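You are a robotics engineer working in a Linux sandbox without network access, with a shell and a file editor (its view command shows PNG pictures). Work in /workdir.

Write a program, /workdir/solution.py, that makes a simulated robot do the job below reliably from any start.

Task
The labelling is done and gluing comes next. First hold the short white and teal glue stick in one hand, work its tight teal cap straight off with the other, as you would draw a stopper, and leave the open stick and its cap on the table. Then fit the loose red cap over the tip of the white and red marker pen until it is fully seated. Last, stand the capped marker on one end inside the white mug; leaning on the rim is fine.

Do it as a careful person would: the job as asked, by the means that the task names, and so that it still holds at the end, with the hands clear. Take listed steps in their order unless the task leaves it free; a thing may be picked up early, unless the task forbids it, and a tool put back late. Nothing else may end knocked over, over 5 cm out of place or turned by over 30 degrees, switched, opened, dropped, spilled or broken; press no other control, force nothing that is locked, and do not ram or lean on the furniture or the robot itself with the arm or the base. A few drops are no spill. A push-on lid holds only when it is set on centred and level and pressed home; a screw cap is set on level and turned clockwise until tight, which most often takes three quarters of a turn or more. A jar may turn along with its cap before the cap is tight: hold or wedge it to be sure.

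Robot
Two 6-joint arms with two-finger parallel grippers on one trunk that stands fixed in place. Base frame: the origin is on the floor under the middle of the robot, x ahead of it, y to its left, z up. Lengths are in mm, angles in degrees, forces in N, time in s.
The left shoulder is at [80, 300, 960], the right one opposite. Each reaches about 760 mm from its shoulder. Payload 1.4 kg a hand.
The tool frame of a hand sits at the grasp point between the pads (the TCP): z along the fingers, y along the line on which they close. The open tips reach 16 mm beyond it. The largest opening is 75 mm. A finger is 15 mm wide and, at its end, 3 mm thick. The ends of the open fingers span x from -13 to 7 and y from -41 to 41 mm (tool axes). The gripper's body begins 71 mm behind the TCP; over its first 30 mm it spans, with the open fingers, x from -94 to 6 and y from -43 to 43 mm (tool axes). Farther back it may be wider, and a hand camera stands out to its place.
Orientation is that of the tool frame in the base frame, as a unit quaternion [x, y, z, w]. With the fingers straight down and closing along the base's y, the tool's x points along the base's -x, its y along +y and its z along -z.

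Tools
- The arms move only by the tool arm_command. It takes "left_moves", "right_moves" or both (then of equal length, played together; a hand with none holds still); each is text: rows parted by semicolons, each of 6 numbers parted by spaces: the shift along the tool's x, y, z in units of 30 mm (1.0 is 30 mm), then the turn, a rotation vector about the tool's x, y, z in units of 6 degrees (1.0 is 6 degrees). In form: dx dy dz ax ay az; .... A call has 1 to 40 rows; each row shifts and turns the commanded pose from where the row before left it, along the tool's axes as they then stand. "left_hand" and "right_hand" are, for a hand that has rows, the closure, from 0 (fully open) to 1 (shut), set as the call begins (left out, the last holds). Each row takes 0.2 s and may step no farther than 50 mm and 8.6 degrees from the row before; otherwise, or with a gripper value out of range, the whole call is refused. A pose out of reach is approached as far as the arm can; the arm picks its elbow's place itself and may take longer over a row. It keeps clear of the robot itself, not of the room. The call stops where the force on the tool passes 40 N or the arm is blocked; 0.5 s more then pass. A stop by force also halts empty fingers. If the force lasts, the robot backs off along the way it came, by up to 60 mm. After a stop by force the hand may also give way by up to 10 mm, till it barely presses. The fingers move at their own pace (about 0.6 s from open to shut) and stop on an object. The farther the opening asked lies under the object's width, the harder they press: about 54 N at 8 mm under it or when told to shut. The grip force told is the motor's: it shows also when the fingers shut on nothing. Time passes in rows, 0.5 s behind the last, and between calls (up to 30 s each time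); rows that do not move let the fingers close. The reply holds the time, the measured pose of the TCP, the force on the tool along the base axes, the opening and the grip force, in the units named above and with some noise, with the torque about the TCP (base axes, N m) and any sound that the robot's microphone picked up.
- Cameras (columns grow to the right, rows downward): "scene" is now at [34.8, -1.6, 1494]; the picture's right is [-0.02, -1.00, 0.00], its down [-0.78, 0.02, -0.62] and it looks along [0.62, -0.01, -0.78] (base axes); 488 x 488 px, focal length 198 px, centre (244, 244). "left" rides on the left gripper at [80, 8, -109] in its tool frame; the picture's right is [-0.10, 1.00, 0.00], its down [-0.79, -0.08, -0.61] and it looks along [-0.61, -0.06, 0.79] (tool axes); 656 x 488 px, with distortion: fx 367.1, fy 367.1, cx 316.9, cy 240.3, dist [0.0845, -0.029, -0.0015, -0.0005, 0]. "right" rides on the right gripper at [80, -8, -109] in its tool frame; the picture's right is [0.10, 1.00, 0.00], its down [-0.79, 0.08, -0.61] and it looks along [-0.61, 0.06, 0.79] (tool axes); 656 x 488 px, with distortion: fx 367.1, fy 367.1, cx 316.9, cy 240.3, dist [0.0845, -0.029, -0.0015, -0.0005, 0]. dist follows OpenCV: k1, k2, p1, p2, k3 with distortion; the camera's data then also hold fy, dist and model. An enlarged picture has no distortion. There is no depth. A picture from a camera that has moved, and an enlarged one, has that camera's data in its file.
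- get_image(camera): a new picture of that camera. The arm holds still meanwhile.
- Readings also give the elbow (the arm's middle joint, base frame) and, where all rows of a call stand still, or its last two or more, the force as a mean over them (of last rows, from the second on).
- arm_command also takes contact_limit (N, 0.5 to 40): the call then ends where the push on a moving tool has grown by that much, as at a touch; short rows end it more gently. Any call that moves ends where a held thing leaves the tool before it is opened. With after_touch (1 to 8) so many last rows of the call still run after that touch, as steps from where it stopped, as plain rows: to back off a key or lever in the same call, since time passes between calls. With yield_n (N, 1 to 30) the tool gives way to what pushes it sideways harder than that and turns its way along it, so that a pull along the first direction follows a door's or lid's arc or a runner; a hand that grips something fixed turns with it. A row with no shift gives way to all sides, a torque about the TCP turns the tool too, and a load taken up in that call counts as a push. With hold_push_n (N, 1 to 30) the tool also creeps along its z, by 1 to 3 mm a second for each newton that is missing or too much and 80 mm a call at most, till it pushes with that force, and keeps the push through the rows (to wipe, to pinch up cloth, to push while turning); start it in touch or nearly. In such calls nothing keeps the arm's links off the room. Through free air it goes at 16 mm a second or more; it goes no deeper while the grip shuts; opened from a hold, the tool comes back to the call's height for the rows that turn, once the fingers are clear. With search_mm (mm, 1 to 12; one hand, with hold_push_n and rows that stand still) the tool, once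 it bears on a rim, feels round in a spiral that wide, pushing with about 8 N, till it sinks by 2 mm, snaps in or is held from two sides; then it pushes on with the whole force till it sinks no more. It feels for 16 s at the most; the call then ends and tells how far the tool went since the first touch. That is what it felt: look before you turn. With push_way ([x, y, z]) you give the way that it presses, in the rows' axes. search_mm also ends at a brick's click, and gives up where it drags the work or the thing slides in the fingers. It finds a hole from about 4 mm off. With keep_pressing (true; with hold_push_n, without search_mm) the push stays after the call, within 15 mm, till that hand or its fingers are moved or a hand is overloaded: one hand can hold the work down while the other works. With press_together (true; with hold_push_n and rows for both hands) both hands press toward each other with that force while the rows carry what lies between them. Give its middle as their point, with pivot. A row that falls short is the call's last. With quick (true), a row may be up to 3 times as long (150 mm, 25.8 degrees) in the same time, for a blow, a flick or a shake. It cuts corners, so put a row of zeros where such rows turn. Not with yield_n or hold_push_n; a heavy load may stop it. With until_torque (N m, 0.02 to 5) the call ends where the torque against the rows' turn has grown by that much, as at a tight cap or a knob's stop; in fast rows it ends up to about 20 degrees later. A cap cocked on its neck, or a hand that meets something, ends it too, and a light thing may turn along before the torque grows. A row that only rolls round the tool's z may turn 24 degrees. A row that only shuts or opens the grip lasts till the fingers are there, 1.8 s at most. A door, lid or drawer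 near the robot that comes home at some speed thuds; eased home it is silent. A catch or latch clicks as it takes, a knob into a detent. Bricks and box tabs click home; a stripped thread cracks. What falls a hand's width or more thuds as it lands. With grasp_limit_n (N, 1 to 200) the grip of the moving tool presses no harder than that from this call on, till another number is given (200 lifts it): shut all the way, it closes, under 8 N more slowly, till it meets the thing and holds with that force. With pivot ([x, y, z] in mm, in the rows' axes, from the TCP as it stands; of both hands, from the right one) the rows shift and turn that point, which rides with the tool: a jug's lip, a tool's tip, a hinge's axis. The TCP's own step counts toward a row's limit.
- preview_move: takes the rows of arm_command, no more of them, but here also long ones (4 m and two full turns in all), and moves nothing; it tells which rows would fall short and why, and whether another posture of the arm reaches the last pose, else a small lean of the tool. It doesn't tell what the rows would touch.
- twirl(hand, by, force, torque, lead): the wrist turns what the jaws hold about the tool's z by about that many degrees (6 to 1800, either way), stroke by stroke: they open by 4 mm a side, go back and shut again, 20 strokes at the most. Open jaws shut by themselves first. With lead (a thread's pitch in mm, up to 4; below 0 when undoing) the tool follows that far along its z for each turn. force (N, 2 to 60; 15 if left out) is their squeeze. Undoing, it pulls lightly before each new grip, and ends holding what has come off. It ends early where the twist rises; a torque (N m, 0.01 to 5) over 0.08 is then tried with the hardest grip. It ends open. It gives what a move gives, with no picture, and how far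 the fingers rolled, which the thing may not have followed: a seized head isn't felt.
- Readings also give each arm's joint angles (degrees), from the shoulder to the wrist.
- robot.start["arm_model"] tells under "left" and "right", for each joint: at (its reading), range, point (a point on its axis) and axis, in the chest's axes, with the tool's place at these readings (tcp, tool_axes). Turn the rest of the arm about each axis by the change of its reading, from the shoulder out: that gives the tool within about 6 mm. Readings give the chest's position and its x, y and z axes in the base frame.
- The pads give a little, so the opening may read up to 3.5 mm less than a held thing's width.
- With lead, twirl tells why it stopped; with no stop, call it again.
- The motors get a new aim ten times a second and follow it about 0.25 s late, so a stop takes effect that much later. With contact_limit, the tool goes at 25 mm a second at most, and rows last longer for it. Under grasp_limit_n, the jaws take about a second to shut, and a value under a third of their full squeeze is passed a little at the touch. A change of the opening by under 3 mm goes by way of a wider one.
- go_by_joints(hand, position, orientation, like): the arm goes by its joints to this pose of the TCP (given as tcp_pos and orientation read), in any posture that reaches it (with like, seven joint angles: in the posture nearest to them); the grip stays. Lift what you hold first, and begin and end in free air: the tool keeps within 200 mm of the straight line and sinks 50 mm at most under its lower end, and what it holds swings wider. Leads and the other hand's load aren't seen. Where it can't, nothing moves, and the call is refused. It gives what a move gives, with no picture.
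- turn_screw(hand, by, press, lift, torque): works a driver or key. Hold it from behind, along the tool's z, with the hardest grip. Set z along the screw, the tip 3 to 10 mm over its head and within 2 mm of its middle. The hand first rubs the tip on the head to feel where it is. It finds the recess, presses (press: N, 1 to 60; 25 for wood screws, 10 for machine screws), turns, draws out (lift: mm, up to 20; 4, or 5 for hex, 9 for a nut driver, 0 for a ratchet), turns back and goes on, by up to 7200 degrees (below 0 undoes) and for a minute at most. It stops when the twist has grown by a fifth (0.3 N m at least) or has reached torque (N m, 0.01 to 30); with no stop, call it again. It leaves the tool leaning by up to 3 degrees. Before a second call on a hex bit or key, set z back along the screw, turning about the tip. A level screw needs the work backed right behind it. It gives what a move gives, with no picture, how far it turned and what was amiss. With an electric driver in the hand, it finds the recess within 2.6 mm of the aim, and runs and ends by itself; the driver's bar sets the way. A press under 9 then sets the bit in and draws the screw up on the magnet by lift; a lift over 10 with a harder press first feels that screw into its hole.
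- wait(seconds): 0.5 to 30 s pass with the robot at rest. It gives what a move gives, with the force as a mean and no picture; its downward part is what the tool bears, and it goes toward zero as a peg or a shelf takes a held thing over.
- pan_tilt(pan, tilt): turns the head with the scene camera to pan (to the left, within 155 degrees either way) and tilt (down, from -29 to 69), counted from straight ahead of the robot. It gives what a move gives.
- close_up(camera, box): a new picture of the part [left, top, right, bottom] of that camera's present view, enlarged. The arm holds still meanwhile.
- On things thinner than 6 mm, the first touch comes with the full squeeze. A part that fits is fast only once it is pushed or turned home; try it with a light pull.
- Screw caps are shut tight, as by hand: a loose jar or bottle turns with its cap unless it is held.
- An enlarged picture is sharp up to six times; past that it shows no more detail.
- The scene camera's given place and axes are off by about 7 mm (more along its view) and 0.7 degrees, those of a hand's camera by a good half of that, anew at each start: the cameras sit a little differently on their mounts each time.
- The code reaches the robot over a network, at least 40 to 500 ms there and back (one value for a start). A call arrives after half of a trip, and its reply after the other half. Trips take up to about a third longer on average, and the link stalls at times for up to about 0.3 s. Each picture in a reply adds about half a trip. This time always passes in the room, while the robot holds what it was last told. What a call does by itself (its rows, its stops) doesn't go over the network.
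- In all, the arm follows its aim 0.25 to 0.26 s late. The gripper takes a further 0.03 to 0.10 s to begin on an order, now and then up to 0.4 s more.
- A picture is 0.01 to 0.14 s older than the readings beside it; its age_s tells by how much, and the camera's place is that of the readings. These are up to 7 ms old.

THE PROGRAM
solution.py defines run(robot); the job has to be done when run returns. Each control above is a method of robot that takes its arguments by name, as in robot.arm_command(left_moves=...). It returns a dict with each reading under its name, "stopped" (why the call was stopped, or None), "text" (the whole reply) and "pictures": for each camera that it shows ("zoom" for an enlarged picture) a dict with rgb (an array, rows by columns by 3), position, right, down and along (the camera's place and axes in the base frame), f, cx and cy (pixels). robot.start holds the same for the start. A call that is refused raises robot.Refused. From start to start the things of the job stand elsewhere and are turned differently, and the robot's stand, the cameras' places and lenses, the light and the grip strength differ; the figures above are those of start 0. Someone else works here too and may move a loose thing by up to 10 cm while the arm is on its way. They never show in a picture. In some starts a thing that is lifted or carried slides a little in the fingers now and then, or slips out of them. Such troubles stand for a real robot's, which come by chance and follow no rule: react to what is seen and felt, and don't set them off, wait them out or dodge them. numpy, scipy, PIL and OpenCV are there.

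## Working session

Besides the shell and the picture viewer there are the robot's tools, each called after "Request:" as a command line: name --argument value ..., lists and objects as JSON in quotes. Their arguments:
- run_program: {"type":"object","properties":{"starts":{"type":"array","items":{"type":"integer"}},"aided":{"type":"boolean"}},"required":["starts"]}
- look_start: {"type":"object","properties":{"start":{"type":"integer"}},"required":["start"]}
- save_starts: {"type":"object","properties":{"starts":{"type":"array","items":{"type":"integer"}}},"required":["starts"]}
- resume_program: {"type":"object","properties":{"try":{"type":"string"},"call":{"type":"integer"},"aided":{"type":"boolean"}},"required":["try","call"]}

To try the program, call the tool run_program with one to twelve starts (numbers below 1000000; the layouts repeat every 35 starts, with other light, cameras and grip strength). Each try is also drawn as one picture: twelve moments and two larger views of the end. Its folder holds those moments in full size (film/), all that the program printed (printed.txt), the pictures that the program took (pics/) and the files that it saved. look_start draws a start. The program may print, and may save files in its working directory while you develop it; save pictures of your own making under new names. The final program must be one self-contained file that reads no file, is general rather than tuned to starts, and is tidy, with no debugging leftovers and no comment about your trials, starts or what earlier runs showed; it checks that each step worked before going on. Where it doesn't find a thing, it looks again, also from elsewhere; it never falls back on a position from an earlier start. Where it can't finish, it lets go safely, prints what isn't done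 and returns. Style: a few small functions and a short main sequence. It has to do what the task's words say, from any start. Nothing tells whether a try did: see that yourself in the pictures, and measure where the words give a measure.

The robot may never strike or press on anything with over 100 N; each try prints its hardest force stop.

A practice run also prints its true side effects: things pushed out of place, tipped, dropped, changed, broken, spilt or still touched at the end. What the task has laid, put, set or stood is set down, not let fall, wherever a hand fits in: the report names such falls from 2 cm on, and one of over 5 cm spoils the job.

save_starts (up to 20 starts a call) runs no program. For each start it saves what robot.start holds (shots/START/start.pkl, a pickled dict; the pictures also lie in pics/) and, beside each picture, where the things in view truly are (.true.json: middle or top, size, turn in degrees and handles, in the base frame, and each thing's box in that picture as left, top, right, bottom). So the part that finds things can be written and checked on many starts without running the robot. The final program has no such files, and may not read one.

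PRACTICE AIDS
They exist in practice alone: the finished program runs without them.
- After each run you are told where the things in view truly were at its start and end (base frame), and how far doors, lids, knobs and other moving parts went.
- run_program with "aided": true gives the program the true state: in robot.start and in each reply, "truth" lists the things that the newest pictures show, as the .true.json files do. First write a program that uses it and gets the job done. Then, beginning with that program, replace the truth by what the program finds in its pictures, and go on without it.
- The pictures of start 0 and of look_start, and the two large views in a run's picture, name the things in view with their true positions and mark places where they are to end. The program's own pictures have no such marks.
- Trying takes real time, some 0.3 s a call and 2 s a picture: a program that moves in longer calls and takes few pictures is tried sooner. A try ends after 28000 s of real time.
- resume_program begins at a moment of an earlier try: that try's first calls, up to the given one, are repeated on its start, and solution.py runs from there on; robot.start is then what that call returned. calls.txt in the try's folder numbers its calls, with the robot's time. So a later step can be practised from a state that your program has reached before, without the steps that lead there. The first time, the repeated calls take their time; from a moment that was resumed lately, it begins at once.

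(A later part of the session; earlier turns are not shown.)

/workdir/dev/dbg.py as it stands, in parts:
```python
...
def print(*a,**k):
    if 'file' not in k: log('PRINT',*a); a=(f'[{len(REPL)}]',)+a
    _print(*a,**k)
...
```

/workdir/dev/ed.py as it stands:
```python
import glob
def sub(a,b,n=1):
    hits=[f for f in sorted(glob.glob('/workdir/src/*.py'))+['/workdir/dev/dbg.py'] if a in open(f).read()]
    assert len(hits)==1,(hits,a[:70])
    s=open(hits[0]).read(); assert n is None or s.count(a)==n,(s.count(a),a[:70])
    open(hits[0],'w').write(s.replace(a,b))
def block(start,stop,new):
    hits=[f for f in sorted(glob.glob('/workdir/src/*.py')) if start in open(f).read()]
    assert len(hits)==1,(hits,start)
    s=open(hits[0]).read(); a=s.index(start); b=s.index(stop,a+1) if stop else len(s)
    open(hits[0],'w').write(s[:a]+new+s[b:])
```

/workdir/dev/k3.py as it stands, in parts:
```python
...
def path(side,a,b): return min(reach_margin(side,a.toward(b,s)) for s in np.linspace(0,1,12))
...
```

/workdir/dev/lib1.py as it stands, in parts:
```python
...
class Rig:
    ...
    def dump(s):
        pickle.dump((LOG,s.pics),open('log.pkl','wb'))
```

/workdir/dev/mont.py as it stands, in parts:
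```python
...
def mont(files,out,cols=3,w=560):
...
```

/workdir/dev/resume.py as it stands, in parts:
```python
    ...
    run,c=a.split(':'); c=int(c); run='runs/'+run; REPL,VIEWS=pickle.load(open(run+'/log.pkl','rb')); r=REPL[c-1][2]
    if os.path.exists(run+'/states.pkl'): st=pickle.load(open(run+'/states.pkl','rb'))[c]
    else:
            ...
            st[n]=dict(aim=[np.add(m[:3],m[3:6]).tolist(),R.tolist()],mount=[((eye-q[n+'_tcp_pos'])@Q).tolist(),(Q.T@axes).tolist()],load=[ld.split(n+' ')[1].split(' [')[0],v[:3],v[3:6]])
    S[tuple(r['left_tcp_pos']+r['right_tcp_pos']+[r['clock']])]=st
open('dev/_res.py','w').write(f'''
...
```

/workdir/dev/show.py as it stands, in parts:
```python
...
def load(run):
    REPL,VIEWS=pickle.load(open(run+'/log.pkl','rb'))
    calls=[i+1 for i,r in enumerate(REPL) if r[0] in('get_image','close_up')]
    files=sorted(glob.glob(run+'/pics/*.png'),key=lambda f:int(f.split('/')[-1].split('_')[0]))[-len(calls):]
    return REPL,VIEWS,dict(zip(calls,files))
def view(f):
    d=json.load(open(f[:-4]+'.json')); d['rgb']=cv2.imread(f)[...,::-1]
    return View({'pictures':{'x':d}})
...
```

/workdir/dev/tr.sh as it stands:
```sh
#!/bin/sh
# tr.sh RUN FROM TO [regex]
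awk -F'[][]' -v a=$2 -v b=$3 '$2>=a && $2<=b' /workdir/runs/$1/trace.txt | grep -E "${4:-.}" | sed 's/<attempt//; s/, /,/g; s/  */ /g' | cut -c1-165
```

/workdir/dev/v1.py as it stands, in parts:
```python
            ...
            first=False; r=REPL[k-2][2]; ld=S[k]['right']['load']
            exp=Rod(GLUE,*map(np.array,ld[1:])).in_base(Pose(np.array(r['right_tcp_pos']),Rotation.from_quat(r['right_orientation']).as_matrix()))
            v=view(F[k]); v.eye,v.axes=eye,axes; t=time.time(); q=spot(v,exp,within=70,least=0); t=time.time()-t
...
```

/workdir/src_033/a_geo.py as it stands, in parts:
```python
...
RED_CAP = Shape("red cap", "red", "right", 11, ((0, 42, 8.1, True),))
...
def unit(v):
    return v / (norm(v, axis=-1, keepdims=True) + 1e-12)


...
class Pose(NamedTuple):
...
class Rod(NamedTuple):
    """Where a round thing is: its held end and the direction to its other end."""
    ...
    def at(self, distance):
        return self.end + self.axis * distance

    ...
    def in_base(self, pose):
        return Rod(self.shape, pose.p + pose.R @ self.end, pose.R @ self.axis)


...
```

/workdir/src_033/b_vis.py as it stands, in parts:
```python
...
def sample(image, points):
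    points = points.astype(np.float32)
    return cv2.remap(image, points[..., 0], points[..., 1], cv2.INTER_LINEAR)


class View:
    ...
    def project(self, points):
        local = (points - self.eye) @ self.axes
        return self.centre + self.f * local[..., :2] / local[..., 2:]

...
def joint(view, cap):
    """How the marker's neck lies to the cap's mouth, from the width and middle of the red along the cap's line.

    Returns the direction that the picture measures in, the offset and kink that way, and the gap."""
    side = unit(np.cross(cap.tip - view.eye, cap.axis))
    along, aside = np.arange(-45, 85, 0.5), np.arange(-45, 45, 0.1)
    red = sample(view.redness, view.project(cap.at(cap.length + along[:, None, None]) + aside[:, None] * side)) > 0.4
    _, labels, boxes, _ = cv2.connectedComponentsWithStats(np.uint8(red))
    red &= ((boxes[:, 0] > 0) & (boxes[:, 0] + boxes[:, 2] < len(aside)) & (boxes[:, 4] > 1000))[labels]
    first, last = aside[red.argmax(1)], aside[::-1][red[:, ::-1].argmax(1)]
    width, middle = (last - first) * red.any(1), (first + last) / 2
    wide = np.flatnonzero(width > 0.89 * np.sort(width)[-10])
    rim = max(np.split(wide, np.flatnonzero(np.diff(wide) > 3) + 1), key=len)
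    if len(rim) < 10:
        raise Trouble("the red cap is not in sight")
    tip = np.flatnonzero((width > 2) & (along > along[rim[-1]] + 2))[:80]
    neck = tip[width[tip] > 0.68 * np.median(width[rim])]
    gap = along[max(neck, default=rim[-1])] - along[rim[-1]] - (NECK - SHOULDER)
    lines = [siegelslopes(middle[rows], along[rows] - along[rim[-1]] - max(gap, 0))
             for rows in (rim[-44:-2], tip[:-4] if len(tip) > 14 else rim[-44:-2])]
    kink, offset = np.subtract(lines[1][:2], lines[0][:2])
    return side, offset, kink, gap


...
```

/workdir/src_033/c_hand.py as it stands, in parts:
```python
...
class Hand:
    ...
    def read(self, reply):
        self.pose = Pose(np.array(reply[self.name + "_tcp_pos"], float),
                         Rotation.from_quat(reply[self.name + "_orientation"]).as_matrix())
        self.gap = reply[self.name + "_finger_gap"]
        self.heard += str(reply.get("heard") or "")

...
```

```bash
cd /workdir && export PYTHONPATH=$PYTHONPATH:dev && cat dev/show.py | head -40; python dev/show.py runs/033_start122 180 181 192 193 201 202 209 210
```

```text
"""show.py RUN [calls...] : pictures with fitted outlines"""
import sys,pickle,glob,json
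exec(open('src/a_geo.py').read()); exec(open('src/b_vis.py').read())
from mont import mont
def load(run):
    REPL,VIEWS=pickle.load(open(run+'/log.pkl','rb'))
    calls=[i+1 for i,r in enumerate(REPL) if r[0] in('get_image','close_up')]
    files=sorted(glob.glob(run+'/pics/*.png'),key=lambda f:int(f.split('/')[-1].split('_')[0]))[-len(calls):]
    return REPL,VIEWS,dict(zip(calls,files))
def view(f):
    d=json.load(open(f[:-4]+'.json')); d['rgb']=cv2.imread(f)[...,::-1]
    return View({'pictures':{'x':d}})
def picture(run,c,VIEWS,F,mark=True):
    v=view(F[c]); im=np.clip(v.rgb[...,::-1]*1.4,0,255).astype(np.uint8).copy(); txt=f"{run.split('/')[-1]} [{c}]"
    for k,eye,axes,shape,end,axis,s in VIEWS:
        if k!=c or not mark: continue
        v.eye,v.axes=eye,axes; txt+=' %.2f'%s
        for x,y in outline(v,Rod(Shape(*shape),end,axis))[1]:
            if 0<=x<im.shape[1]-1 and 0<=y<im.shape[0]-1: im[int(round(y)),int(round(x))]=(0,255,255)
    cv2.putText(im,txt,(6,20),0,0.6,(0,255,0),2)
    return im
if __name__=='__main__':
    ims=[]
    for a in sys.argv[1:]:
        if not a.lstrip('-').isdigit(): run=a; REPL,VIEWS,F=load(run); continue
        for c in ([int(a)] if int(a)>0 else list(F)[int(a):]): ims.append(picture(run,c,VIEWS,F))
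    n=len(ims); cols=min(n,3 if n<=6 else 4 if n<=16 else 5); mont(ims,'v/m.png',cols,min(656,1800//cols))
```

View /workdir/v/m.png

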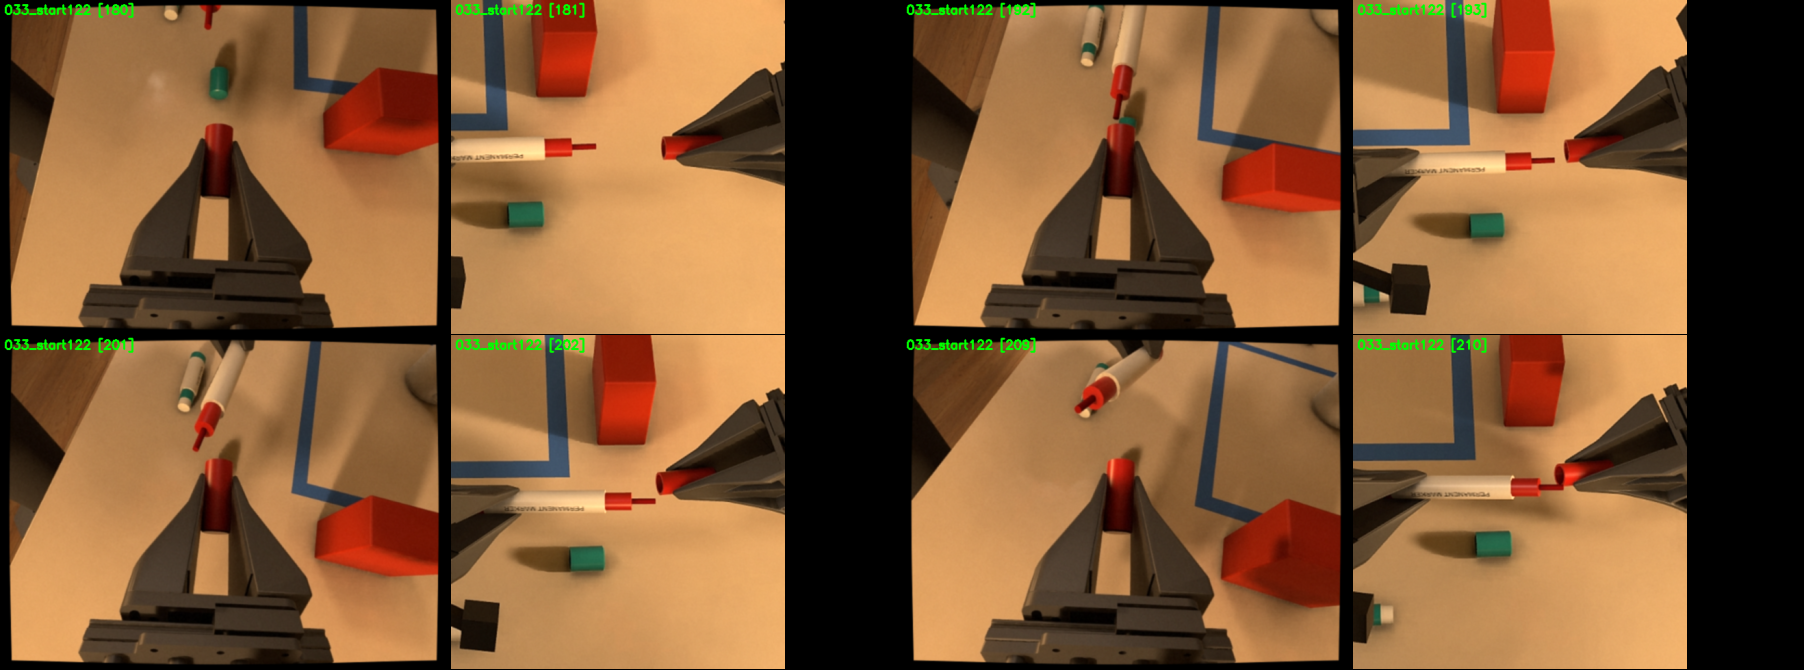

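```bash
cd /workdir && ls dev && cat dev/j*.py | head -60
```

```text
_res.py
c1.py
c2.py
c3.py
c4.py
c5.py
c6.py
c7.py
c8.py
c9.py
camerr.py
dbg.py
e1.py
e2.py
e3.py
e4.py
ed.py
hist.py
k1.py
k2.py
k3.py
lib0.py
lib1.py
m1.py
m2.py
mont.py
mv.py
p1.py
p2.py
q1.py
reach.py
resume.py
show.py
st.py
steps.py
t1.py
t2.py
t3.py
t4.py
t_far.py
t_mouth.py
tr.sh
v1.py
vis1.pycat: 'dev/j*.py': No such file or directory
```

```bash
cd /workdir && grep -l "joint(" dev/*.py; cat > dev/j1.py <<'EOF'
"""j1.py RUN calls... : what joint() sees (calls = the zoom call of a misfit)"""
import sys,pickle,glob,json
from show import *
def setup(run):
    REPL,VIEWS,F=load(run); ST=pickle.load(open(run+'/states.pkl','rb')); return REPL,F,ST
def pair(REPL,F,ST,c):
    st=ST[c-1]['right']; r=REPL[c-3][2]
    pose=Pose(np.array(r['right_tcp_pos'],float),Rotation.from_quat(r['right_orientation']).as_matrix())
    cap=Rod(RED_CAP,np.array(st['load'][1]),np.array(st['load'][2])).in_base(pose)
    h=view(F[c-1]); mp,mR=map(np.array,st['mount']); h.eye,h.axes=pose.p+pose.R@mp,pose.R@mR
    return h,view(F[c]),cap,pose
if __name__=='__main__':
    run='runs/'+sys.argv[1]; D=setup(run); ims=[]
    for c in map(int,sys.argv[2:]):
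        h,s,cap,pose=pair(*D,c)
        for v in (h,s):
            side=unit(np.cross(cap.tip-v.eye,cap.axis))
            along,aside=np.arange(-45,85,0.25),np.arange(-45,45,0.25)
            P=v.project(cap.at(cap.length+along[:,None,None])+aside[:,None]*side)
            im=np.clip(sample(v.rgb,P)[...,::-1]*1.3,0,255).astype(np.uint8).copy()
            m=np.uint8(sample(v.redness,P)>0.4)
            cv2.drawContours(im,cv2.findContours(m,cv2.RETR_LIST,1)[0],-1,(255,255,0),1)
            try: o=joint(v,cap); t='%d o%.1f k%.1f g%.0f'%(c,o[1],np.degrees(o[2]),o[3]); print(t,o[0].round(2))
            except Trouble as e: t=str(e)
            cv2.putText(im,t,(4,16),0,0.55,(0,255,0),2); ims.append(im)
    mont(ims,'v/m.png',min(len(ims),6),300)
EOF
export PYTHONPATH=$PYTHONPATH:dev; python dev/j1.py 033_start122 181 193 202 210 214 222
```

```text
dev/c8.py
181 o-9.6 k2.2 g62 [1.   0.   0.08]
181 o5.6 k2.2 g66 [0.84 0.01 0.54]
193 o0.0 k-1.4 g4 [0.99 0.08 0.08]
193 o-4.1 k4.3 g25 [0.84 0.07 0.54]
202 o0.0 k-0.9 g27 [0.98 0.16 0.09]
202 o-9.9 k6.6 g22 [0.84 0.09 0.54]
210 o1.6 k1.7 g50 [0.97 0.23 0.1 ]
210 o-4.5 k10.8 g16 [0.85 0.09 0.53]
214 o0.8 k0.8 g62 [0.97 0.23 0.1 ]
214 o-8.2 k6.9 g28 [0.84 0.08 0.53]
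222 o-0.1 k1.0 g7 [0.95 0.28 0.11]
222 o-3.8 k5.5 g19 [0.85 0.08 0.52]
```

View /workdir/v/m.png

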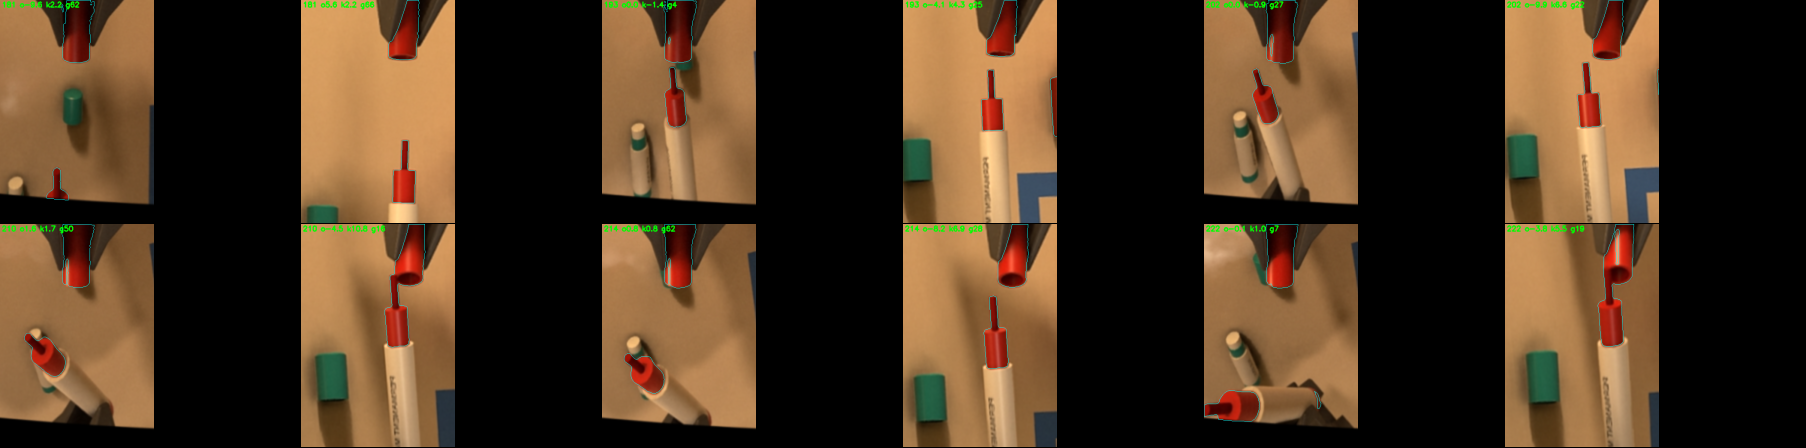

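```bash
cd /workdir && cat > dev/j2.py <<'EOF'
"""collect the strips that joint() looks at"""
import re,os
from j1 import *
out=[]
along,aside=np.arange(-45,85,0.5),np.arange(-45,45,0.1)
for run in sorted(glob.glob('runs/029_*')+glob.glob('runs/030_*')+glob.glob('runs/033_*')):
    if not os.path.exists(run+'/trace.txt'): continue
    calls=[int(m) for m in re.findall(r'\[(\d+)\]\s+MISFIT',open(run+'/trace.txt').read())]
    if not calls: continue
    D=setup(run)
    for c in calls[:12]:
        try: h,s,cap,pose=pair(*D,c)
        except Exception as e: print(run,c,e); continue
        for k,v in zip('hs',(h,s)):
            side=unit(np.cross(cap.tip-v.eye,cap.axis))
            P=v.project(cap.at(cap.length+along[:,None,None])+aside[:,None]*side)
            out.append((run[5:],c,k,sample(v.redness,P).astype(np.float16),sample(v.rgb,P[:,::3]).astype(np.uint8),side,cap.axis))
pickle.dump(out,open('/tmp/strips.pkl','wb')); print(len(out))
EOF
export PYTHONPATH=$PYTHONPATH:dev; time python dev/j2.py
```

```text
486
real	0m15.664s
user	0m13.873s
sys	0m2.099s
```

```bash
cd /workdir && cat > dev/j3.py <<'EOF'
import pickle,numpy as np,cv2
from scipy.stats import siegelslopes
S=pickle.load(open('/tmp/strips.pkl','rb'))
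along,aside=np.arange(-45,85,0.5),np.arange(-45,45,0.1)
def J(R,th,clip=None):
    red=R>th
    _, labels, boxes, _ = cv2.connectedComponentsWithStats(np.uint8(red))
    red &= ((boxes[:, 0] > 0) & (boxes[:, 0] + boxes[:, 2] < len(aside)) & (boxes[:, 4] > 1000))[labels]
    first, last = aside[red.argmax(1)], aside[::-1][red[:, ::-1].argmax(1)]
    width, middle = (last - first) * red.any(1), (first + last) / 2
    top=np.sort(width)[-10]
    wide = np.flatnonzero(width > 0.89 * min(top,clip or 99))
    rim = max(np.split(wide, np.flatnonzero(np.diff(wide) > 3) + 1), key=len)
    if len(rim) < 10: return [np.nan]*6
    tip = np.flatnonzero((width > 2) & (along > along[rim[-1]] + 2))[:80]
    neck = tip[width[tip] > 0.68 * np.median(width[rim])]
    gap = along[max(neck, default=rim[-1])] - along[rim[-1]] - (117-98.4)
    lines = [siegelslopes(middle[rows], along[rows] - along[rim[-1]] - max(gap, 0))
             for rows in (rim[-44:-2], tip[:-4] if len(tip) > 14 else rim[-44:-2])]
    kink, offset = np.subtract(lines[1][:2], lines[0][:2])
    return offset, np.degrees(kink), gap, top, along[rim[-1]], np.median(width[rim])
if __name__=='__main__':
    np.set_printoptions(precision=1,suppress=True,linewidth=200)
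    runs={}
    for run,c,k,R,rgb,side,axis in S:
        R=R.astype(np.float32); runs.setdefault((run,k),[]).append(np.r_[J(R,0.4),np.percentile(R[R>0.4],[50])*10 if (R>0.4).any() else 0])
    for run in sorted({r for r,k in runs}):
        h,s=np.array(runs[run,'h']),np.array(runs[run,'s'])
        print(run,len(h),'H top',h[:,3].max().round(1),'rim',h[:,4].min(),h[:,4].max(),'w',np.median(h[:,5]).round(1),'red',np.median(h[:,6]).round(1),'| S top',s[:,3].min().round(1),s[:,3].max().round(1),'w',np.median(s[:,5]).round(1),'red',np.median(s[:,6]).round(1))
EOF
python dev/j3.py
```

```text
029_start100 5 H top 16.2 rim 1.5 2.5 w 16.0 red 10.5 | S top 16.2 16.3 w 16.2 red 13.1
029_start101 11 H top 16.3 rim -5.5 -4.0 w 15.9 red 10.4 | S top 15.8 16.0 w 15.9 red 11.0
029_start102 6 H top 17.3 rim 3.5 4.0 w 16.7 red 10.3 | S top 16.8 17.2 w 16.8 red 12.3
029_start103 6 H top 16.8 rim 0.5 1.0 w 16.4 red 10.2 | S top 16.4 16.8 w 16.7 red 11.0
029_start104 9 H top 16.1 rim -2.5 -1.5 w 15.8 red 10.5 | S top 16.2 16.4 w 16.3 red 11.4
029_start105 12 H top 16.7 rim -2.5 -1.0 w 16.0 red 10.6 | S top 16.2 16.4 w 16.3 red 13.1
029_start106 8 H top 16.3 rim -5.5 -4.5 w 15.7 red 10.6 | S top 15.6 15.9 w 15.7 red 12.7
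029_start107 8 H top 16.9 rim -2.5 -1.5 w 16.2 red 10.2 | S top 16.3 16.4 w 16.3 red 10.9
029_start108 6 H top 16.8 rim -0.5 0.0 w 16.4 red 10.2 | S top 16.7 17.0 w 16.7 red 11.1
029_start109 6 H top 16.3 rim 1.5 2.5 w 15.9 red 10.5 | S top 16.2 16.4 w 16.2 red 12.3
030_start110 12 H top 16.9 rim -1.0 0.5 w 16.3 red 10.2 | S top 16.2 16.7 w 16.3 red 12.9
030_start111 6 H top 16.4 rim -2.5 -2.0 w 15.9 red 10.3 | S top 16.3 16.5 w 16.3 red 11.1
030_start113 7 H top 16.4 rim -1.5 -1.0 w 15.8 red 10.7 | S top 16.1 16.4 w 16.1 red 12.5
030_start114 5 H top 16.5 rim 1.0 2.0 w 16.1 red 10.5 | S top 16.1 16.2 w 16.1 red 11.1
030_start115 12 H top 17.1 rim 0.0 0.5 w 16.3 red 10.1 | S top 12.6 16.7 w 16.4 red 11.0
030_start116 6 H top 16.7 rim -1.5 -1.0 w 16.2 red 10.5 | S top 16.7 16.9 w 16.6 red 12.8
030_start117 6 H top 16.5 rim -2.0 -1.0 w 16.0 red 10.2 | S top 16.3 16.6 w 16.4 red 12.6
030_start118 9 H top 16.5 rim -1.5 -1.0 w 16.0 red 10.0 | S top 16.1 16.2 w 16.1 red 10.9
030_start120 8 H top 16.8 rim -2.0 -0.5 w 16.2 red 10.3 | S top 15.8 16.1 w 15.9 red 11.1
030_start121 5 H top 16.4 rim 5.5 6.5 w 16.2 red 10.9 | S top 16.2 16.3 w 16.2 red 13.0
033_start112 7 H top 16.0 rim -2.5 -1.5 w 15.7 red 10.8 | S top 15.9 16.2 w 16.0 red 11.7
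033_start115 6 H top 17.9 rim 2.0 3.0 w 16.8 red 10.0 | S top 16.6 16.8 w 16.6 red 12.9
033_start119 7 H top 17.5 rim 0.0 0.5 w 16.8 red 10.7 | S top 16.6 17.0 w 16.7 red 12.8
033_start122 12 H top 18.8 rim -37.0 -10.5 w 17.7 red 10.7 | S top 16.3 17.8 w 16.4 red 12.4
033_start123 6 H top 16.3 rim -3.0 -2.0 w 15.9 red 10.3 | S top 16.2 16.4 w 16.3 red 12.5
033_start124 6 H top 16.5 rim 0.0 1.5 w 16.0 red 10.3 | S top 16.5 16.6 w 16.5 red 12.8
033_start125 12 H top 16.9 rim -1.5 0.0 w 16.2 red 10.6 | S top 16.0 16.4 w 16.2 red 12.4
033_start126 9 H top 16.4 rim 1.0 1.5 w 16.1 red 10.2 | S top 16.2 16.6 w 16.3 red 12.4
033_start127 5 H top 16.7 rim -1.0 0.0 w 16.1 red 10.7 | S top 16.5 16.8 w 16.5 red 13.3
033_start128 6 H top 16.7 rim -3.0 -2.5 w 16.1 red 10.6 | S top 16.3 16.4 w 16.3 red 12.8
033_start129 8 H top 17.0 rim -6.0 -5.0 w 15.8 red 10.5 | S top 16.3 16.4 w 16.3 red 13.2
033_start130 6 H top 16.1 rim 0.5 1.5 w 15.9 red 10.4 | S top 16.0 16.2 w 16.1 red 12.5
```

```bash
cd /workdir && cat > dev/j4.py <<'EOF'
from j3 import *
np.set_printoptions(precision=1,suppress=True,linewidth=200)
V=[(0.4,None),(0.4,16.6),(0.5,16.6),(0.6,16.6),(0.7,16.6)]
A=np.array([[J(R.astype(np.float32),*v) for v in V] for run,c,k,R,rgb,side,axis in S])
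for i,(run,c,k,*_) in enumerate(S):
    d=np.abs(A[i,:4,:3]-A[i,2,:3]).max(0)
    if d[0]>0.8 or d[1]>2.5 or (d[2]>2.5 and k=='s') or np.isnan(d).any(): print(run,c,k,'off',A[i,:,0],'kink',A[i,:,1],'gap',A[i,:,2])
for k in 'hs':
    m=np.array([s[2]==k for s in S]); print(k,'w',np.nanmedian(A[m,:,5],0),'min w',np.nanpercentile(A[m,:,5],1,axis=0),'top max',np.nanmax(A[m,:,3],0),'gap shift',np.nanmedian(A[m,:,2]-A[m,:1,2],0), 'off sd',np.nanmedian(np.abs(A[m,:,0]-A[m,:1,0]),0).round(2).tolist())
EOF
export PYTHONPATH=$PYTHONPATH:dev; python dev/j4.py
```

```text
030_start115 227 h off [5.  5.  4.9 0.  0. ] kink [-2.3 -2.3 -2.5  0.   0. ] gap [-18.6 -18.6 -18.6 -18.6 -18.6]
030_start115 270 h off [1.9 1.9 0.  0.  0. ] kink [-1.9 -1.9  0.   0.   0. ] gap [-18.6 -18.6 -18.6 -18.6 -18.6]
030_start115 316 h off [2.8 2.8 0.  0.  0. ] kink [-1.7 -1.7  0.   0.   0. ] gap [-18.6 -18.6 -18.6 -18.6 -18.6]
033_start122 181 s off [5.6 5.6 4.7 2.9 3.2] kink [ 2.2  2.2  1.4 -0.1  0.2] gap [66.4 66.4 66.4 66.9 66.9]
033_start122 193 h off [ 0.  -1.8 -1.8 -1.9 -1.8] kink [-1.4  6.8  6.7  6.5  6.4] gap [ 4.4 17.4 16.9 17.4 17.4]
033_start122 202 h off [  0.  -11.6 -11.7 -11.8 -11.2] kink [-0.9 18.4 18.6 18.3 17.9] gap [26.9 14.4 13.9 13.9 24.4]
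033_start122 210 h off [  1.6 -20.5 -20.9 -21.4 -18.6] kink [ 1.7 27.5 28.7 29.6 18.4] gap [49.9 32.4 32.4 32.4 48.4]
033_start122 210 s off [-4.5 -2.2 -2.9 -3.8 -4.7] kink [10.8 15.8 13.9 11.9 10. ] gap [16.4 16.4 16.4 16.4 16.9]
033_start122 214 h off [  0.8 -22.  -22.3 -13.9  -1. ] kink [ 0.8 26.3 27.   1.6 -1.1] gap [61.9 42.4 42.9 60.4 62.4]
033_start122 236 s off [0.3 0.3 1.3 1.4 0.3] kink [-0.8 -0.8  0.   0.1 -0.9] gap [65.4 65.4 65.9 65.9 66.4]
033_start122 273 h off [-0.4 -2.1 -2.1 -2.2 -2.3] kink [-1.   7.2  6.7  6.7  6.5] gap [22.4  4.4  4.9  3.9  3.9]
033_start122 283 h off [-0.2 -1.9 -2.  -1.3 -0.4] kink [ 0.7 12.9 12.2  9.9  7.4] gap [ 6.9 -1.6 -1.1  9.4 10.9]
033_start122 289 h off [-0.4 -1.5 -1.8 -1.7  1.3] kink [ 0.7 18.2 17.9 17.7  1. ] gap [ 6.9 -1.1 -0.6 -1.6  9.9]
033_start129 183 s off [ 9.4  9.4 10.6 10.   9.4] kink [-1.7 -1.7 -0.7 -1.2 -1.7] gap [61.9 61.9 61.9 61.9 62.4]
h w [16.1 16.  15.8 15.5 15.2] min w [15.6 15.6 15.1 14.9 14.6] top max [18.8 18.8 18.1 17.5 16.8] gap shift [0. 0. 0. 0. 0.] off sd [0.0, 0.0, 0.02, 0.03, 0.04]
s w [16.3 16.3 16.  15.8 15.5] min w [12.8 12.8 12.5 12.3 12.1] top max [17.8 17.8 17.4 17.1 16.5] gap shift [0.  0.  0.  0.  0.5] off sd [0.0, 0.0, 0.02, 0.03, 0.04]
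```

```bash
cd /workdir && export PYTHONPATH=$PYTHONPATH:dev && python - <<'EOF'
from ed import *
sub("aside[:, None] * side)) > 0.4","aside[:, None] * side)) > 0.5")
sub("wide = np.flatnonzero(width > 0.89 * np.sort(width)[-10])","wide = np.flatnonzero(width > 1.74 * cap.radius)")
EOF
cat runs/033_start119/printed.txt; dev/tr.sh 033_start119 215 275 'mv l|LOAD|MUG|fit|PRINT'
```

```text
[252] Trouble: the marker does not go down into the mug
[287] Done.
[221] mv l strain<press_cap_on<cap_marker at [421.7,2.5,870.0] lead [-0.3,-3.6,-0.7] [-0.3,-0.0,0.0] F [-2.6,3.1,0.4] gap 15.6 marg 12
[222] mv l strain<press_cap_on<cap_marker at [422.7,2.2,869.7] lead [-2.1,-6.3,-0.5] [-0.7,0.2,-0.7] F [-2.2,4.3,2.2] gap 15.6 marg 11
[223] mv l strain<press_cap_on<cap_marker at [422.5,2.0,869.6] lead [-4.2,-9.0,0.3] [-0.9,0.2,-1.7] F [-1.5,3.1,2.4] gap 15.6 marg 11
[224] mv l strain<press_cap_on<cap_marker at [422.3,1.5,869.1] lead [-6.1,-11.4,1.4] [-1.1,0.1,-2.6] F [-1.4,4.5,2.2] gap 15.6 marg 12
[225] mv l strain<press_cap_on<cap_marker at [421.8,1.2,868.9] lead [-7.6,-14.1,2.6] [-1.3,-0.1,-3.1] F [-2.3,5.7,2.2] gap 15.6 marg 12
[226] mv l strain<press_cap_on<cap_marker at [422.0,0.8,868.5] lead [-8.8,-16.7,4.0] [-1.5,-0.4,-3.6] F [-2.1,6.6,2.5] gap 15.6 marg 12
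[227] mv l strain<press_cap_on<cap_marker at [421.9,0.6,867.7] lead [-10.1,-19.6,6.7] [-2.1,-0.8,-4.0] F [-3.4,7.7,3.5] gap 15.6 marg 12
[228] mv l strain<press_cap_on<cap_marker at [422.3,-0.1,867.7] lead [-11.5,-21.9,9.3] [-2.6,-1.0,-4.5] F [-0.8,8.7,4.0] gap 15.6 marg 12
[229] mv l press_cap_on<cap_marker<works at [423.6,2.9,867.0] lead [-1.3,-3.0,0.7] [-0.3,-0.2,-0.4] F [-1.8,0.6,1.6] gap 15.6 marg 12
[236] mv l travel<park<survey at [422.5,3.7,886.8] lead [-0.2,-3.8,8.2] [-0.7,-0.8,-0.2] F [1.6,0.3,-4.4] gap 15.6 marg 12
[237] mv l travel<park<survey at [439.8,388.9,921.0] lead [0.2,1.1,-1.0] [-0.2,0.3,-0.3] F [-4.1,-3.3,-0.8] gap 15.6 marg 33
[238] MUG_RIM [643.3 87.9 845. ]
[240] fit capped marker share 0.73 OK end [443.52 413.59 913.55] axis [0.054,-0.993,-0.103]
[240] LOAD left capped marker [-25.85 -0.14 -3.12] [ 0.85 -0.01 0.52] gap 15.6 held mid [447.34 343.87 906.34]
[241] mv l stand_in_mug<works at [439.0,389.3,995.2] lead [1.0,0.7,6.5] [0.3,-0.7,-0.0] F [0.1,-0.7,-1.6] gap 15.6 marg 15
[242] mv l stand_in_mug<works at [631.4,92.6,1003.2] lead [1.9,-0.7,-1.5] [0.2,-0.1,0.1] F [-9.5,2.9,-2.7] gap 15.6 marg 24
[244] fit capped marker share 0.31 OK end [ 652.09 84.49 1024.35] axis [-0.393,0.141,-0.909]
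[244] LOAD left capped marker [-29.43 0.02 8.03] [ 0.99 -0.01 0.12] gap 15.6 held mid [624.48 94.4 960.57]
[245] MUG_RIM [642.5 88.5 845. ]
[245] fit capped marker share 0.46 OK end [ 660.79 89.64 1023.69] axis [-0.364,0.065,-0.929]
[246] mv l lower_into_mug<stand_in_mug<works at [658.8,84.3,1005.8] lead [0.7,-0.7,-4.1] [0.2,0.5,-0.1] F [-7.9,1.8,-2.7] gap 15.6 marg 12
[247] mv l lower_into_mug<stand_in_mug<works at [660.7,82.8,994.9] lead [2.1,-0.9,-5.2] [0.0,-0.0,-0.1] F [-1.6,1.2,0.4] gap 15.6 marg 12
[248] mv l lower_into_mug<stand_in_mug<works at [666.2,81.0,992.9] lead [-0.6,0.0,-15.2] [0.4,1.2,-0.0] F [-1.6,0.6,2.2] gap 15.6 marg 13
[249] mv l lower_into_mug<stand_in_mug<works at [671.7,79.2,991.4] lead [-9.7,3.0,-25.7] [1.4,4.0,-0.1] F [6.1,-2.7,3.5] gap 15.6 marg 17
[250] mv l lower_into_mug<stand_in_mug<works at [663.3,81.1,992.4] lead [-13.4,5.2,-26.7] [1.9,5.2,-0.1] F [6.1,-2.1,3.1] gap 15.6 marg 23
[251] mv l lower_into_mug<stand_in_mug<works at [658.0,83.8,992.8] lead [-15.4,5.8,-27.1] [2.0,5.6,-0.1] F [7.6,-3.0,2.5] gap 15.6 marg 27
[252] mv l lower_into_mug<stand_in_mug<works at [655.3,84.7,992.1] lead [-16.3,6.2,-38.4] [2.3,6.6,-0.1] F [6.0,-1.5,5.0] gap 15.6 marg 31
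[252] PRINT Trouble: the marker does not go down into the mug
[254] mv l recover<works at [655.1,85.2,994.1] lead [0.2,-0.5,-2.0] [-0.0,0.2,0.1] F [-2.6,0.8,-0.7] gap 15.6 marg 29
[257] mv l travel<park<survey at [438.5,390.2,920.1] lead [1.5,-0.2,-0.1] [-1.2,0.2,0.3] F [-3.0,-1.8,0.2] gap 15.6 marg 33
[258] MUG_RIM [562.3 105.2 845. ]
[260] fit capped marker share 0.74 OK end [441.94 414.73 913.95] axis [0.042,-0.993,-0.11]
[260] LOAD left capped marker [-25.25 -0.09 -3.63] [ 0.86 -0. 0.51] gap 15.6 held mid [444.9 345.02 906.24]
[261] mv l stand_in_mug<works at [439.2,390.6,993.5] lead [0.8,-0.6,8.4] [-0.5,-1.0,0.2] F [0.6,-1.0,-1.7] gap 15.6 marg 15
[262] mv l stand_in_mug<works at [550.6,110.2,1000.2] lead [2.6,-1.3,1.7] [-0.4,-0.5,-0.2] F [-2.5,1.9,-0.5] gap 15.6 marg 60
[264] fit capped marker share 0.26 REJECT end [ 564.55 110.59 1023.54] axis [-0.189,0.082,-0.979]
[264] LOAD left capped marker [-25.25 -0.09 -3.63] [ 0.86 -0. 0.51] gap 15.6 held mid [559.31 106.77 953.45]
[265] MUG_RIM [562.2 105.8 845. ]
[265] fit capped marker share 0.59 OK end [ 561.49 107.59 1015.38] axis [-0.088,0.087,-0.992]
[266] mv l lower_into_mug<stand_in_mug<works at [562.9,98.7,1002.5] lead [0.7,-1.0,-0.6] [-0.3,0.4,0.2] F [-5.9,2.1,-1.4] gap 15.6 marg 55
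[267] mv l lower_into_mug<stand_in_mug<works at [563.2,97.0,995.1] lead [-0.3,-1.1,-5.2] [-0.3,0.3,0.3] F [-0.2,0.5,2.5] gap 15.6 marg 58
[268] mv l lower_into_mug<stand_in_mug<works at [562.4,96.5,983.2] lead [-0.4,-1.2,-5.3] [-0.3,0.3,0.3] F [-0.2,0.6,1.9] gap 15.6 marg 61
[269] mv l lower_into_mug<stand_in_mug<works at [561.4,96.5,970.2] lead [0.4,-1.4,-4.3] [-0.4,0.1,0.3] F [0.1,0.9,0.6] gap 15.6 marg 63
[270] mv l lower_into_mug<stand_in_mug<works at [561.6,95.4,959.4] lead [1.1,-0.6,-5.5] [-0.3,0.3,0.3] F [-0.1,0.9,0.8] gap 15.6 marg 64
[271] mv l lower_into_mug<stand_in_mug<works at [562.7,95.3,947.1] lead [0.5,0.2,-5.2] [-0.3,0.3,0.3] F [0.0,0.3,2.0] gap 15.6 marg 62
[272] mv l lower_into_mug<stand_in_mug<works at [561.8,95.8,934.3] lead [1.0,0.6,-4.4] [-0.4,0.2,0.3] F [0.6,0.4,1.9] gap 15.6 marg 61
[273] mv l lower_into_mug<stand_in_mug<works at [562.5,96.0,922.8] lead [0.8,0.8,-4.9] [-0.3,0.3,0.3] F [0.2,0.2,2.2] gap 15.6 marg 59
[274] mv l lower_into_mug<stand_in_mug<works at [563.0,95.9,911.4] lead [0.1,1.3,-5.5] [-0.3,0.3,0.3] F [0.1,0.2,2.5] gap 15.6 marg 58
[275] mv l lower<lower_into_mug<stand_in_mug at [562.6,96.4,905.8] lead [0.5,0.8,-3.9] [-0.5,0.0,0.3] F [-0.3,0.3,2.8] gap 15.6 marg 58
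```

```bash
cd /workdir && cat runs/033_start124/printed.txt; dev/tr.sh 033_start124 222 262 'mv l|LOAD|MUG|fit|PRINT' | cut -c1-150
```

```text
[258] Trouble: the marker does not go down into the mug
[299] Done.
[223] mv l travel<park<survey at [405.1,1.3,887.5] lead [0.7,-3.3,7.5] [-0.9,-0.7,-0.5] F [-0.5,-0.2,-3.0] gap 15.8 marg 9
[224] mv l travel<park<survey at [440.8,388.6,922.6] lead [-0.8,1.4,-2.6] [-0.0,0.2,-0.1] F [-2.3,-3.6,0.3] gap 15.8 marg 33
[225] MUG_RIM [749.2 154.6 845. ]
[227] fit capped marker share 0.90 OK end [443.9 415.56 916.55] axis [0.048,-0.995,-0.083]
[227] LOAD left capped marker [-27.2 -0.12 -5.2 ] [ 0.86 -0.01 0.51] gap 15.8 held mid [447.29 345.68 910.7 ]
[228] mv l stand_in_mug<works at [440.7,388.8,991.9] lead [-0.7,1.2,5.8] [0.6,-0.8,0.0] F [0.6,-0.5,-1.5] gap 15.8 marg 16
[229] mv l stand_in_mug<works at [728.1,162.0,1000.4] lead [0.4,-2.7,-2.7] [0.0,-0.1,-0.2] F [-11.3,3.0,-3.1] gap 15.8 marg 4
[231] fit capped marker share 0.39 OK end [ 733.49 160.08 1028.42] axis [0.08,-0.016,-0.997]
[231] LOAD left capped marker [-27.62 -0.18 -6.49] [ 0.87 -0.01 0.49] gap 15.8 held mid [739.09 158.97 958.45]
[232] MUG_RIM [749.1 153.8 845. ]
[232] fit capped marker share 0.59 OK end [ 712.02 164.54 1023. ] axis [0.091,-0.002,-0.996]
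[233] mv l lower_into_mug<stand_in_mug<works at [743.8,154.5,1002.2] lead [-0.6,-2.5,-4.5] [0.2,0.3,-0.2] F [-15.1,3.6,-2.9] gap 15.8 marg -3
[234] mv l lower_into_mug<stand_in_mug<works at [743.8,153.3,1003.1] lead [-0.7,-2.4,-5.4] [0.0,0.3,0.0] F [-8.4,2.0,-1.7] gap 15.8 marg -3
[235] mv l lower_into_mug<stand_in_mug<works at [743.9,153.2,1003.2] lead [-0.9,-2.6,-5.5] [0.0,0.3,0.0] F [-3.0,1.5,0.1] gap 15.8 marg -3
[236] mv l lower_into_mug<stand_in_mug<works at [743.9,153.1,1003.1] lead [-0.9,-2.7,-5.4] [0.0,0.3,0.0] F [-3.5,1.6,-0.1] gap 15.8 marg -3
[237] mv l lower_into_mug<stand_in_mug<works at [743.8,153.0,1003.0] lead [-0.8,-2.7,-5.3] [0.0,0.3,0.0] F [-3.7,0.9,-0.5] gap 15.8 marg -3
[238] mv l lower_into_mug<stand_in_mug<works at [743.6,152.8,1002.7] lead [-0.7,-2.5,-5.0] [0.0,0.2,0.0] F [-4.4,0.1,-1.3] gap 15.8 marg -3
[239] mv l lower_into_mug<stand_in_mug<works at [743.7,152.7,1002.5] lead [-0.7,-2.3,-4.8] [0.0,0.2,0.0] F [-5.0,1.2,-0.7] gap 15.8 marg -3
[240] mv l lower_into_mug<stand_in_mug<works at [743.7,152.6,1002.5] lead [-0.6,-1.9,-4.8] [0.0,0.2,0.0] F [-5.1,1.6,-1.2] gap 15.8 marg -3
[241] mv l lower_into_mug<stand_in_mug<works at [743.7,152.7,1002.5] lead [-0.6,-1.7,-4.8] [0.0,0.2,0.0] F [2.1,-0.3,1.3] gap 15.8 marg -3
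[242] mv l lower_into_mug<stand_in_mug<works at [743.7,152.6,1002.3] lead [-0.5,-1.4,-4.6] [0.0,0.2,0.0] F [0.7,0.1,0.7] gap 15.8 marg -3
[243] mv l lower_into_mug<stand_in_mug<works at [743.7,152.6,1002.1] lead [-0.5,-1.1,-4.4] [0.0,0.2,0.0] F [2.2,0.6,0.1] gap 15.8 marg -3
[244] mv l lower_into_mug<stand_in_mug<works at [743.6,152.5,1002.0] lead [-0.3,-0.7,-4.3] [0.0,0.2,0.0] F [2.1,-0.5,0.5] gap 15.8 marg -3
[245] mv l lower_into_mug<stand_in_mug<works at [743.7,152.7,1002.1] lead [-0.3,-0.5,-4.4] [0.0,0.2,0.0] F [2.7,0.6,2.3] gap 15.8 marg -3
[246] mv l lower_into_mug<stand_in_mug<works at [743.7,152.7,1001.9] lead [-0.3,-0.3,-4.2] [0.0,0.2,0.0] F [2.4,-0.9,0.5] gap 15.8 marg -3
[247] mv l lower_into_mug<stand_in_mug<works at [743.6,152.7,1001.8] lead [-0.1,-0.1,-4.1] [0.0,0.2,0.0] F [3.0,-0.5,1.4] gap 15.8 marg -3
[248] mv l lower_into_mug<stand_in_mug<works at [743.7,153.0,1001.2] lead [-0.2,-0.2,-3.5] [0.0,0.2,0.0] F [-8.1,2.2,-1.3] gap 15.8 marg -3
[249] mv l lower_into_mug<stand_in_mug<works at [743.7,153.0,1001.2] lead [-0.2,-0.2,-3.5] [0.0,0.2,0.0] F [-8.3,2.2,-0.1] gap 15.8 marg -3
[250] mv l lower_into_mug<stand_in_mug<works at [743.8,153.0,1001.3] lead [-0.3,-0.2,-3.6] [0.0,0.2,0.0] F [-8.2,1.4,-2.2] gap 15.8 marg -3
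[251] mv l lower_into_mug<stand_in_mug<works at [743.8,153.0,1001.3] lead [-0.3,-0.3,-3.6] [0.0,0.2,0.0] F [-7.8,1.7,-0.4] gap 15.8 marg -3
[252] mv l lower_into_mug<stand_in_mug<works at [743.8,152.9,1001.3] lead [-0.3,-0.2,-3.6] [0.0,0.2,0.0] F [-8.5,1.3,-0.7] gap 15.8 marg -3
[253] mv l lower_into_mug<stand_in_mug<works at [743.8,153.0,1001.3] lead [-0.3,-0.3,-3.6] [0.0,0.2,0.0] F [-7.4,1.9,-0.9] gap 15.8 marg -3
[254] mv l lower_into_mug<stand_in_mug<works at [743.9,152.9,1001.3] lead [-0.4,-0.2,-3.6] [0.0,0.2,0.0] F [-7.4,1.1,-1.8] gap 15.8 marg -3
[255] mv l lower_into_mug<stand_in_mug<works at [743.9,152.9,1001.3] lead [-0.4,-0.2,-3.6] [0.0,0.2,0.0] F [-7.0,1.9,-1.8] gap 15.8 marg -3
[256] mv l lower_into_mug<stand_in_mug<works at [743.9,152.9,1001.3] lead [-0.4,-0.1,-3.6] [0.0,0.2,0.0] F [-7.6,1.7,-0.2] gap 15.8 marg -3
[257] mv l lower_into_mug<stand_in_mug<works at [743.9,152.9,1001.4] lead [-0.4,-0.1,-3.7] [0.0,0.2,0.0] F [-7.5,2.3,-1.9] gap 15.8 marg -3
[258] mv l lower_into_mug<stand_in_mug<works at [743.9,152.9,1001.4] lead [-0.4,-0.1,-3.7] [0.0,0.2,0.0] F [-6.1,1.4,-1.0] gap 15.8 marg -3
[258] PRINT Trouble: the marker does not go down into the mug
[260] mv l recover<works at [744.6,153.3,1007.0] lead [-0.6,-0.4,-5.6] [-0.0,0.3,-0.2] F [-1.1,0.0,-0.4] gap 15.8 marg -4
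```

```bash
cd /workdir && export PYTHONPATH=$PYTHONPATH:dev && python dev/show.py runs/033_start119 240 244 245 264 runs/033_start124 231 232; for r in runs/029_* runs/030_* runs/033_*; do echo -n "${r#runs/} "; grep "fit capped" $r/trace.txt | awk '{printf "%s ", $6}'; echo; done | paste - - -
```

```text
029_start100 0.67 0.53 0.58 	029_start101 0.95 0.81 0.58 	029_start102 0.99 0.60 0.59 
029_start103 0.98 0.53 0.59 	029_start104 0.84 0.43 0.59 	029_start105 0.93 0.70 0.59 
029_start106 0.78 0.50 0.59 	029_start107 0.91 0.70 0.60 	029_start108 0.83 0.54 0.59 
029_start109 0.91 0.39 0.46 	030_start110 0.91 0.48 0.59 	030_start111 0.84 0.56 0.60 
030_start112 	030_start113 0.90 0.78 0.58 	030_start114 0.89 0.49 0.60 
030_start115 	030_start116 0.90 0.38 0.59 	030_start117 0.89 0.33 0.59 
030_start118 0.93 0.35 0.57 	030_start119 	030_start120 0.84 0.40 0.59 
030_start121 0.96 0.40 0.56 	033_start112 0.90 0.69 0.57 	033_start115 0.90 0.66 0.58 
033_start119 0.73 0.31 0.46 0.74 0.26 0.59 	033_start122 	033_start123 0.90 0.64 0.59 
033_start124 0.90 0.39 0.59 0.92 0.36 0.59 	033_start125 0.89 0.73 0.59 	033_start126 0.91 0.54 0.59 
033_start127 0.91 0.53 0.60 	033_start128 0.87 0.55 0.59 	033_start129 0.88 0.59 0.59 
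033_start130 0.91 0.25 0.57 		
```

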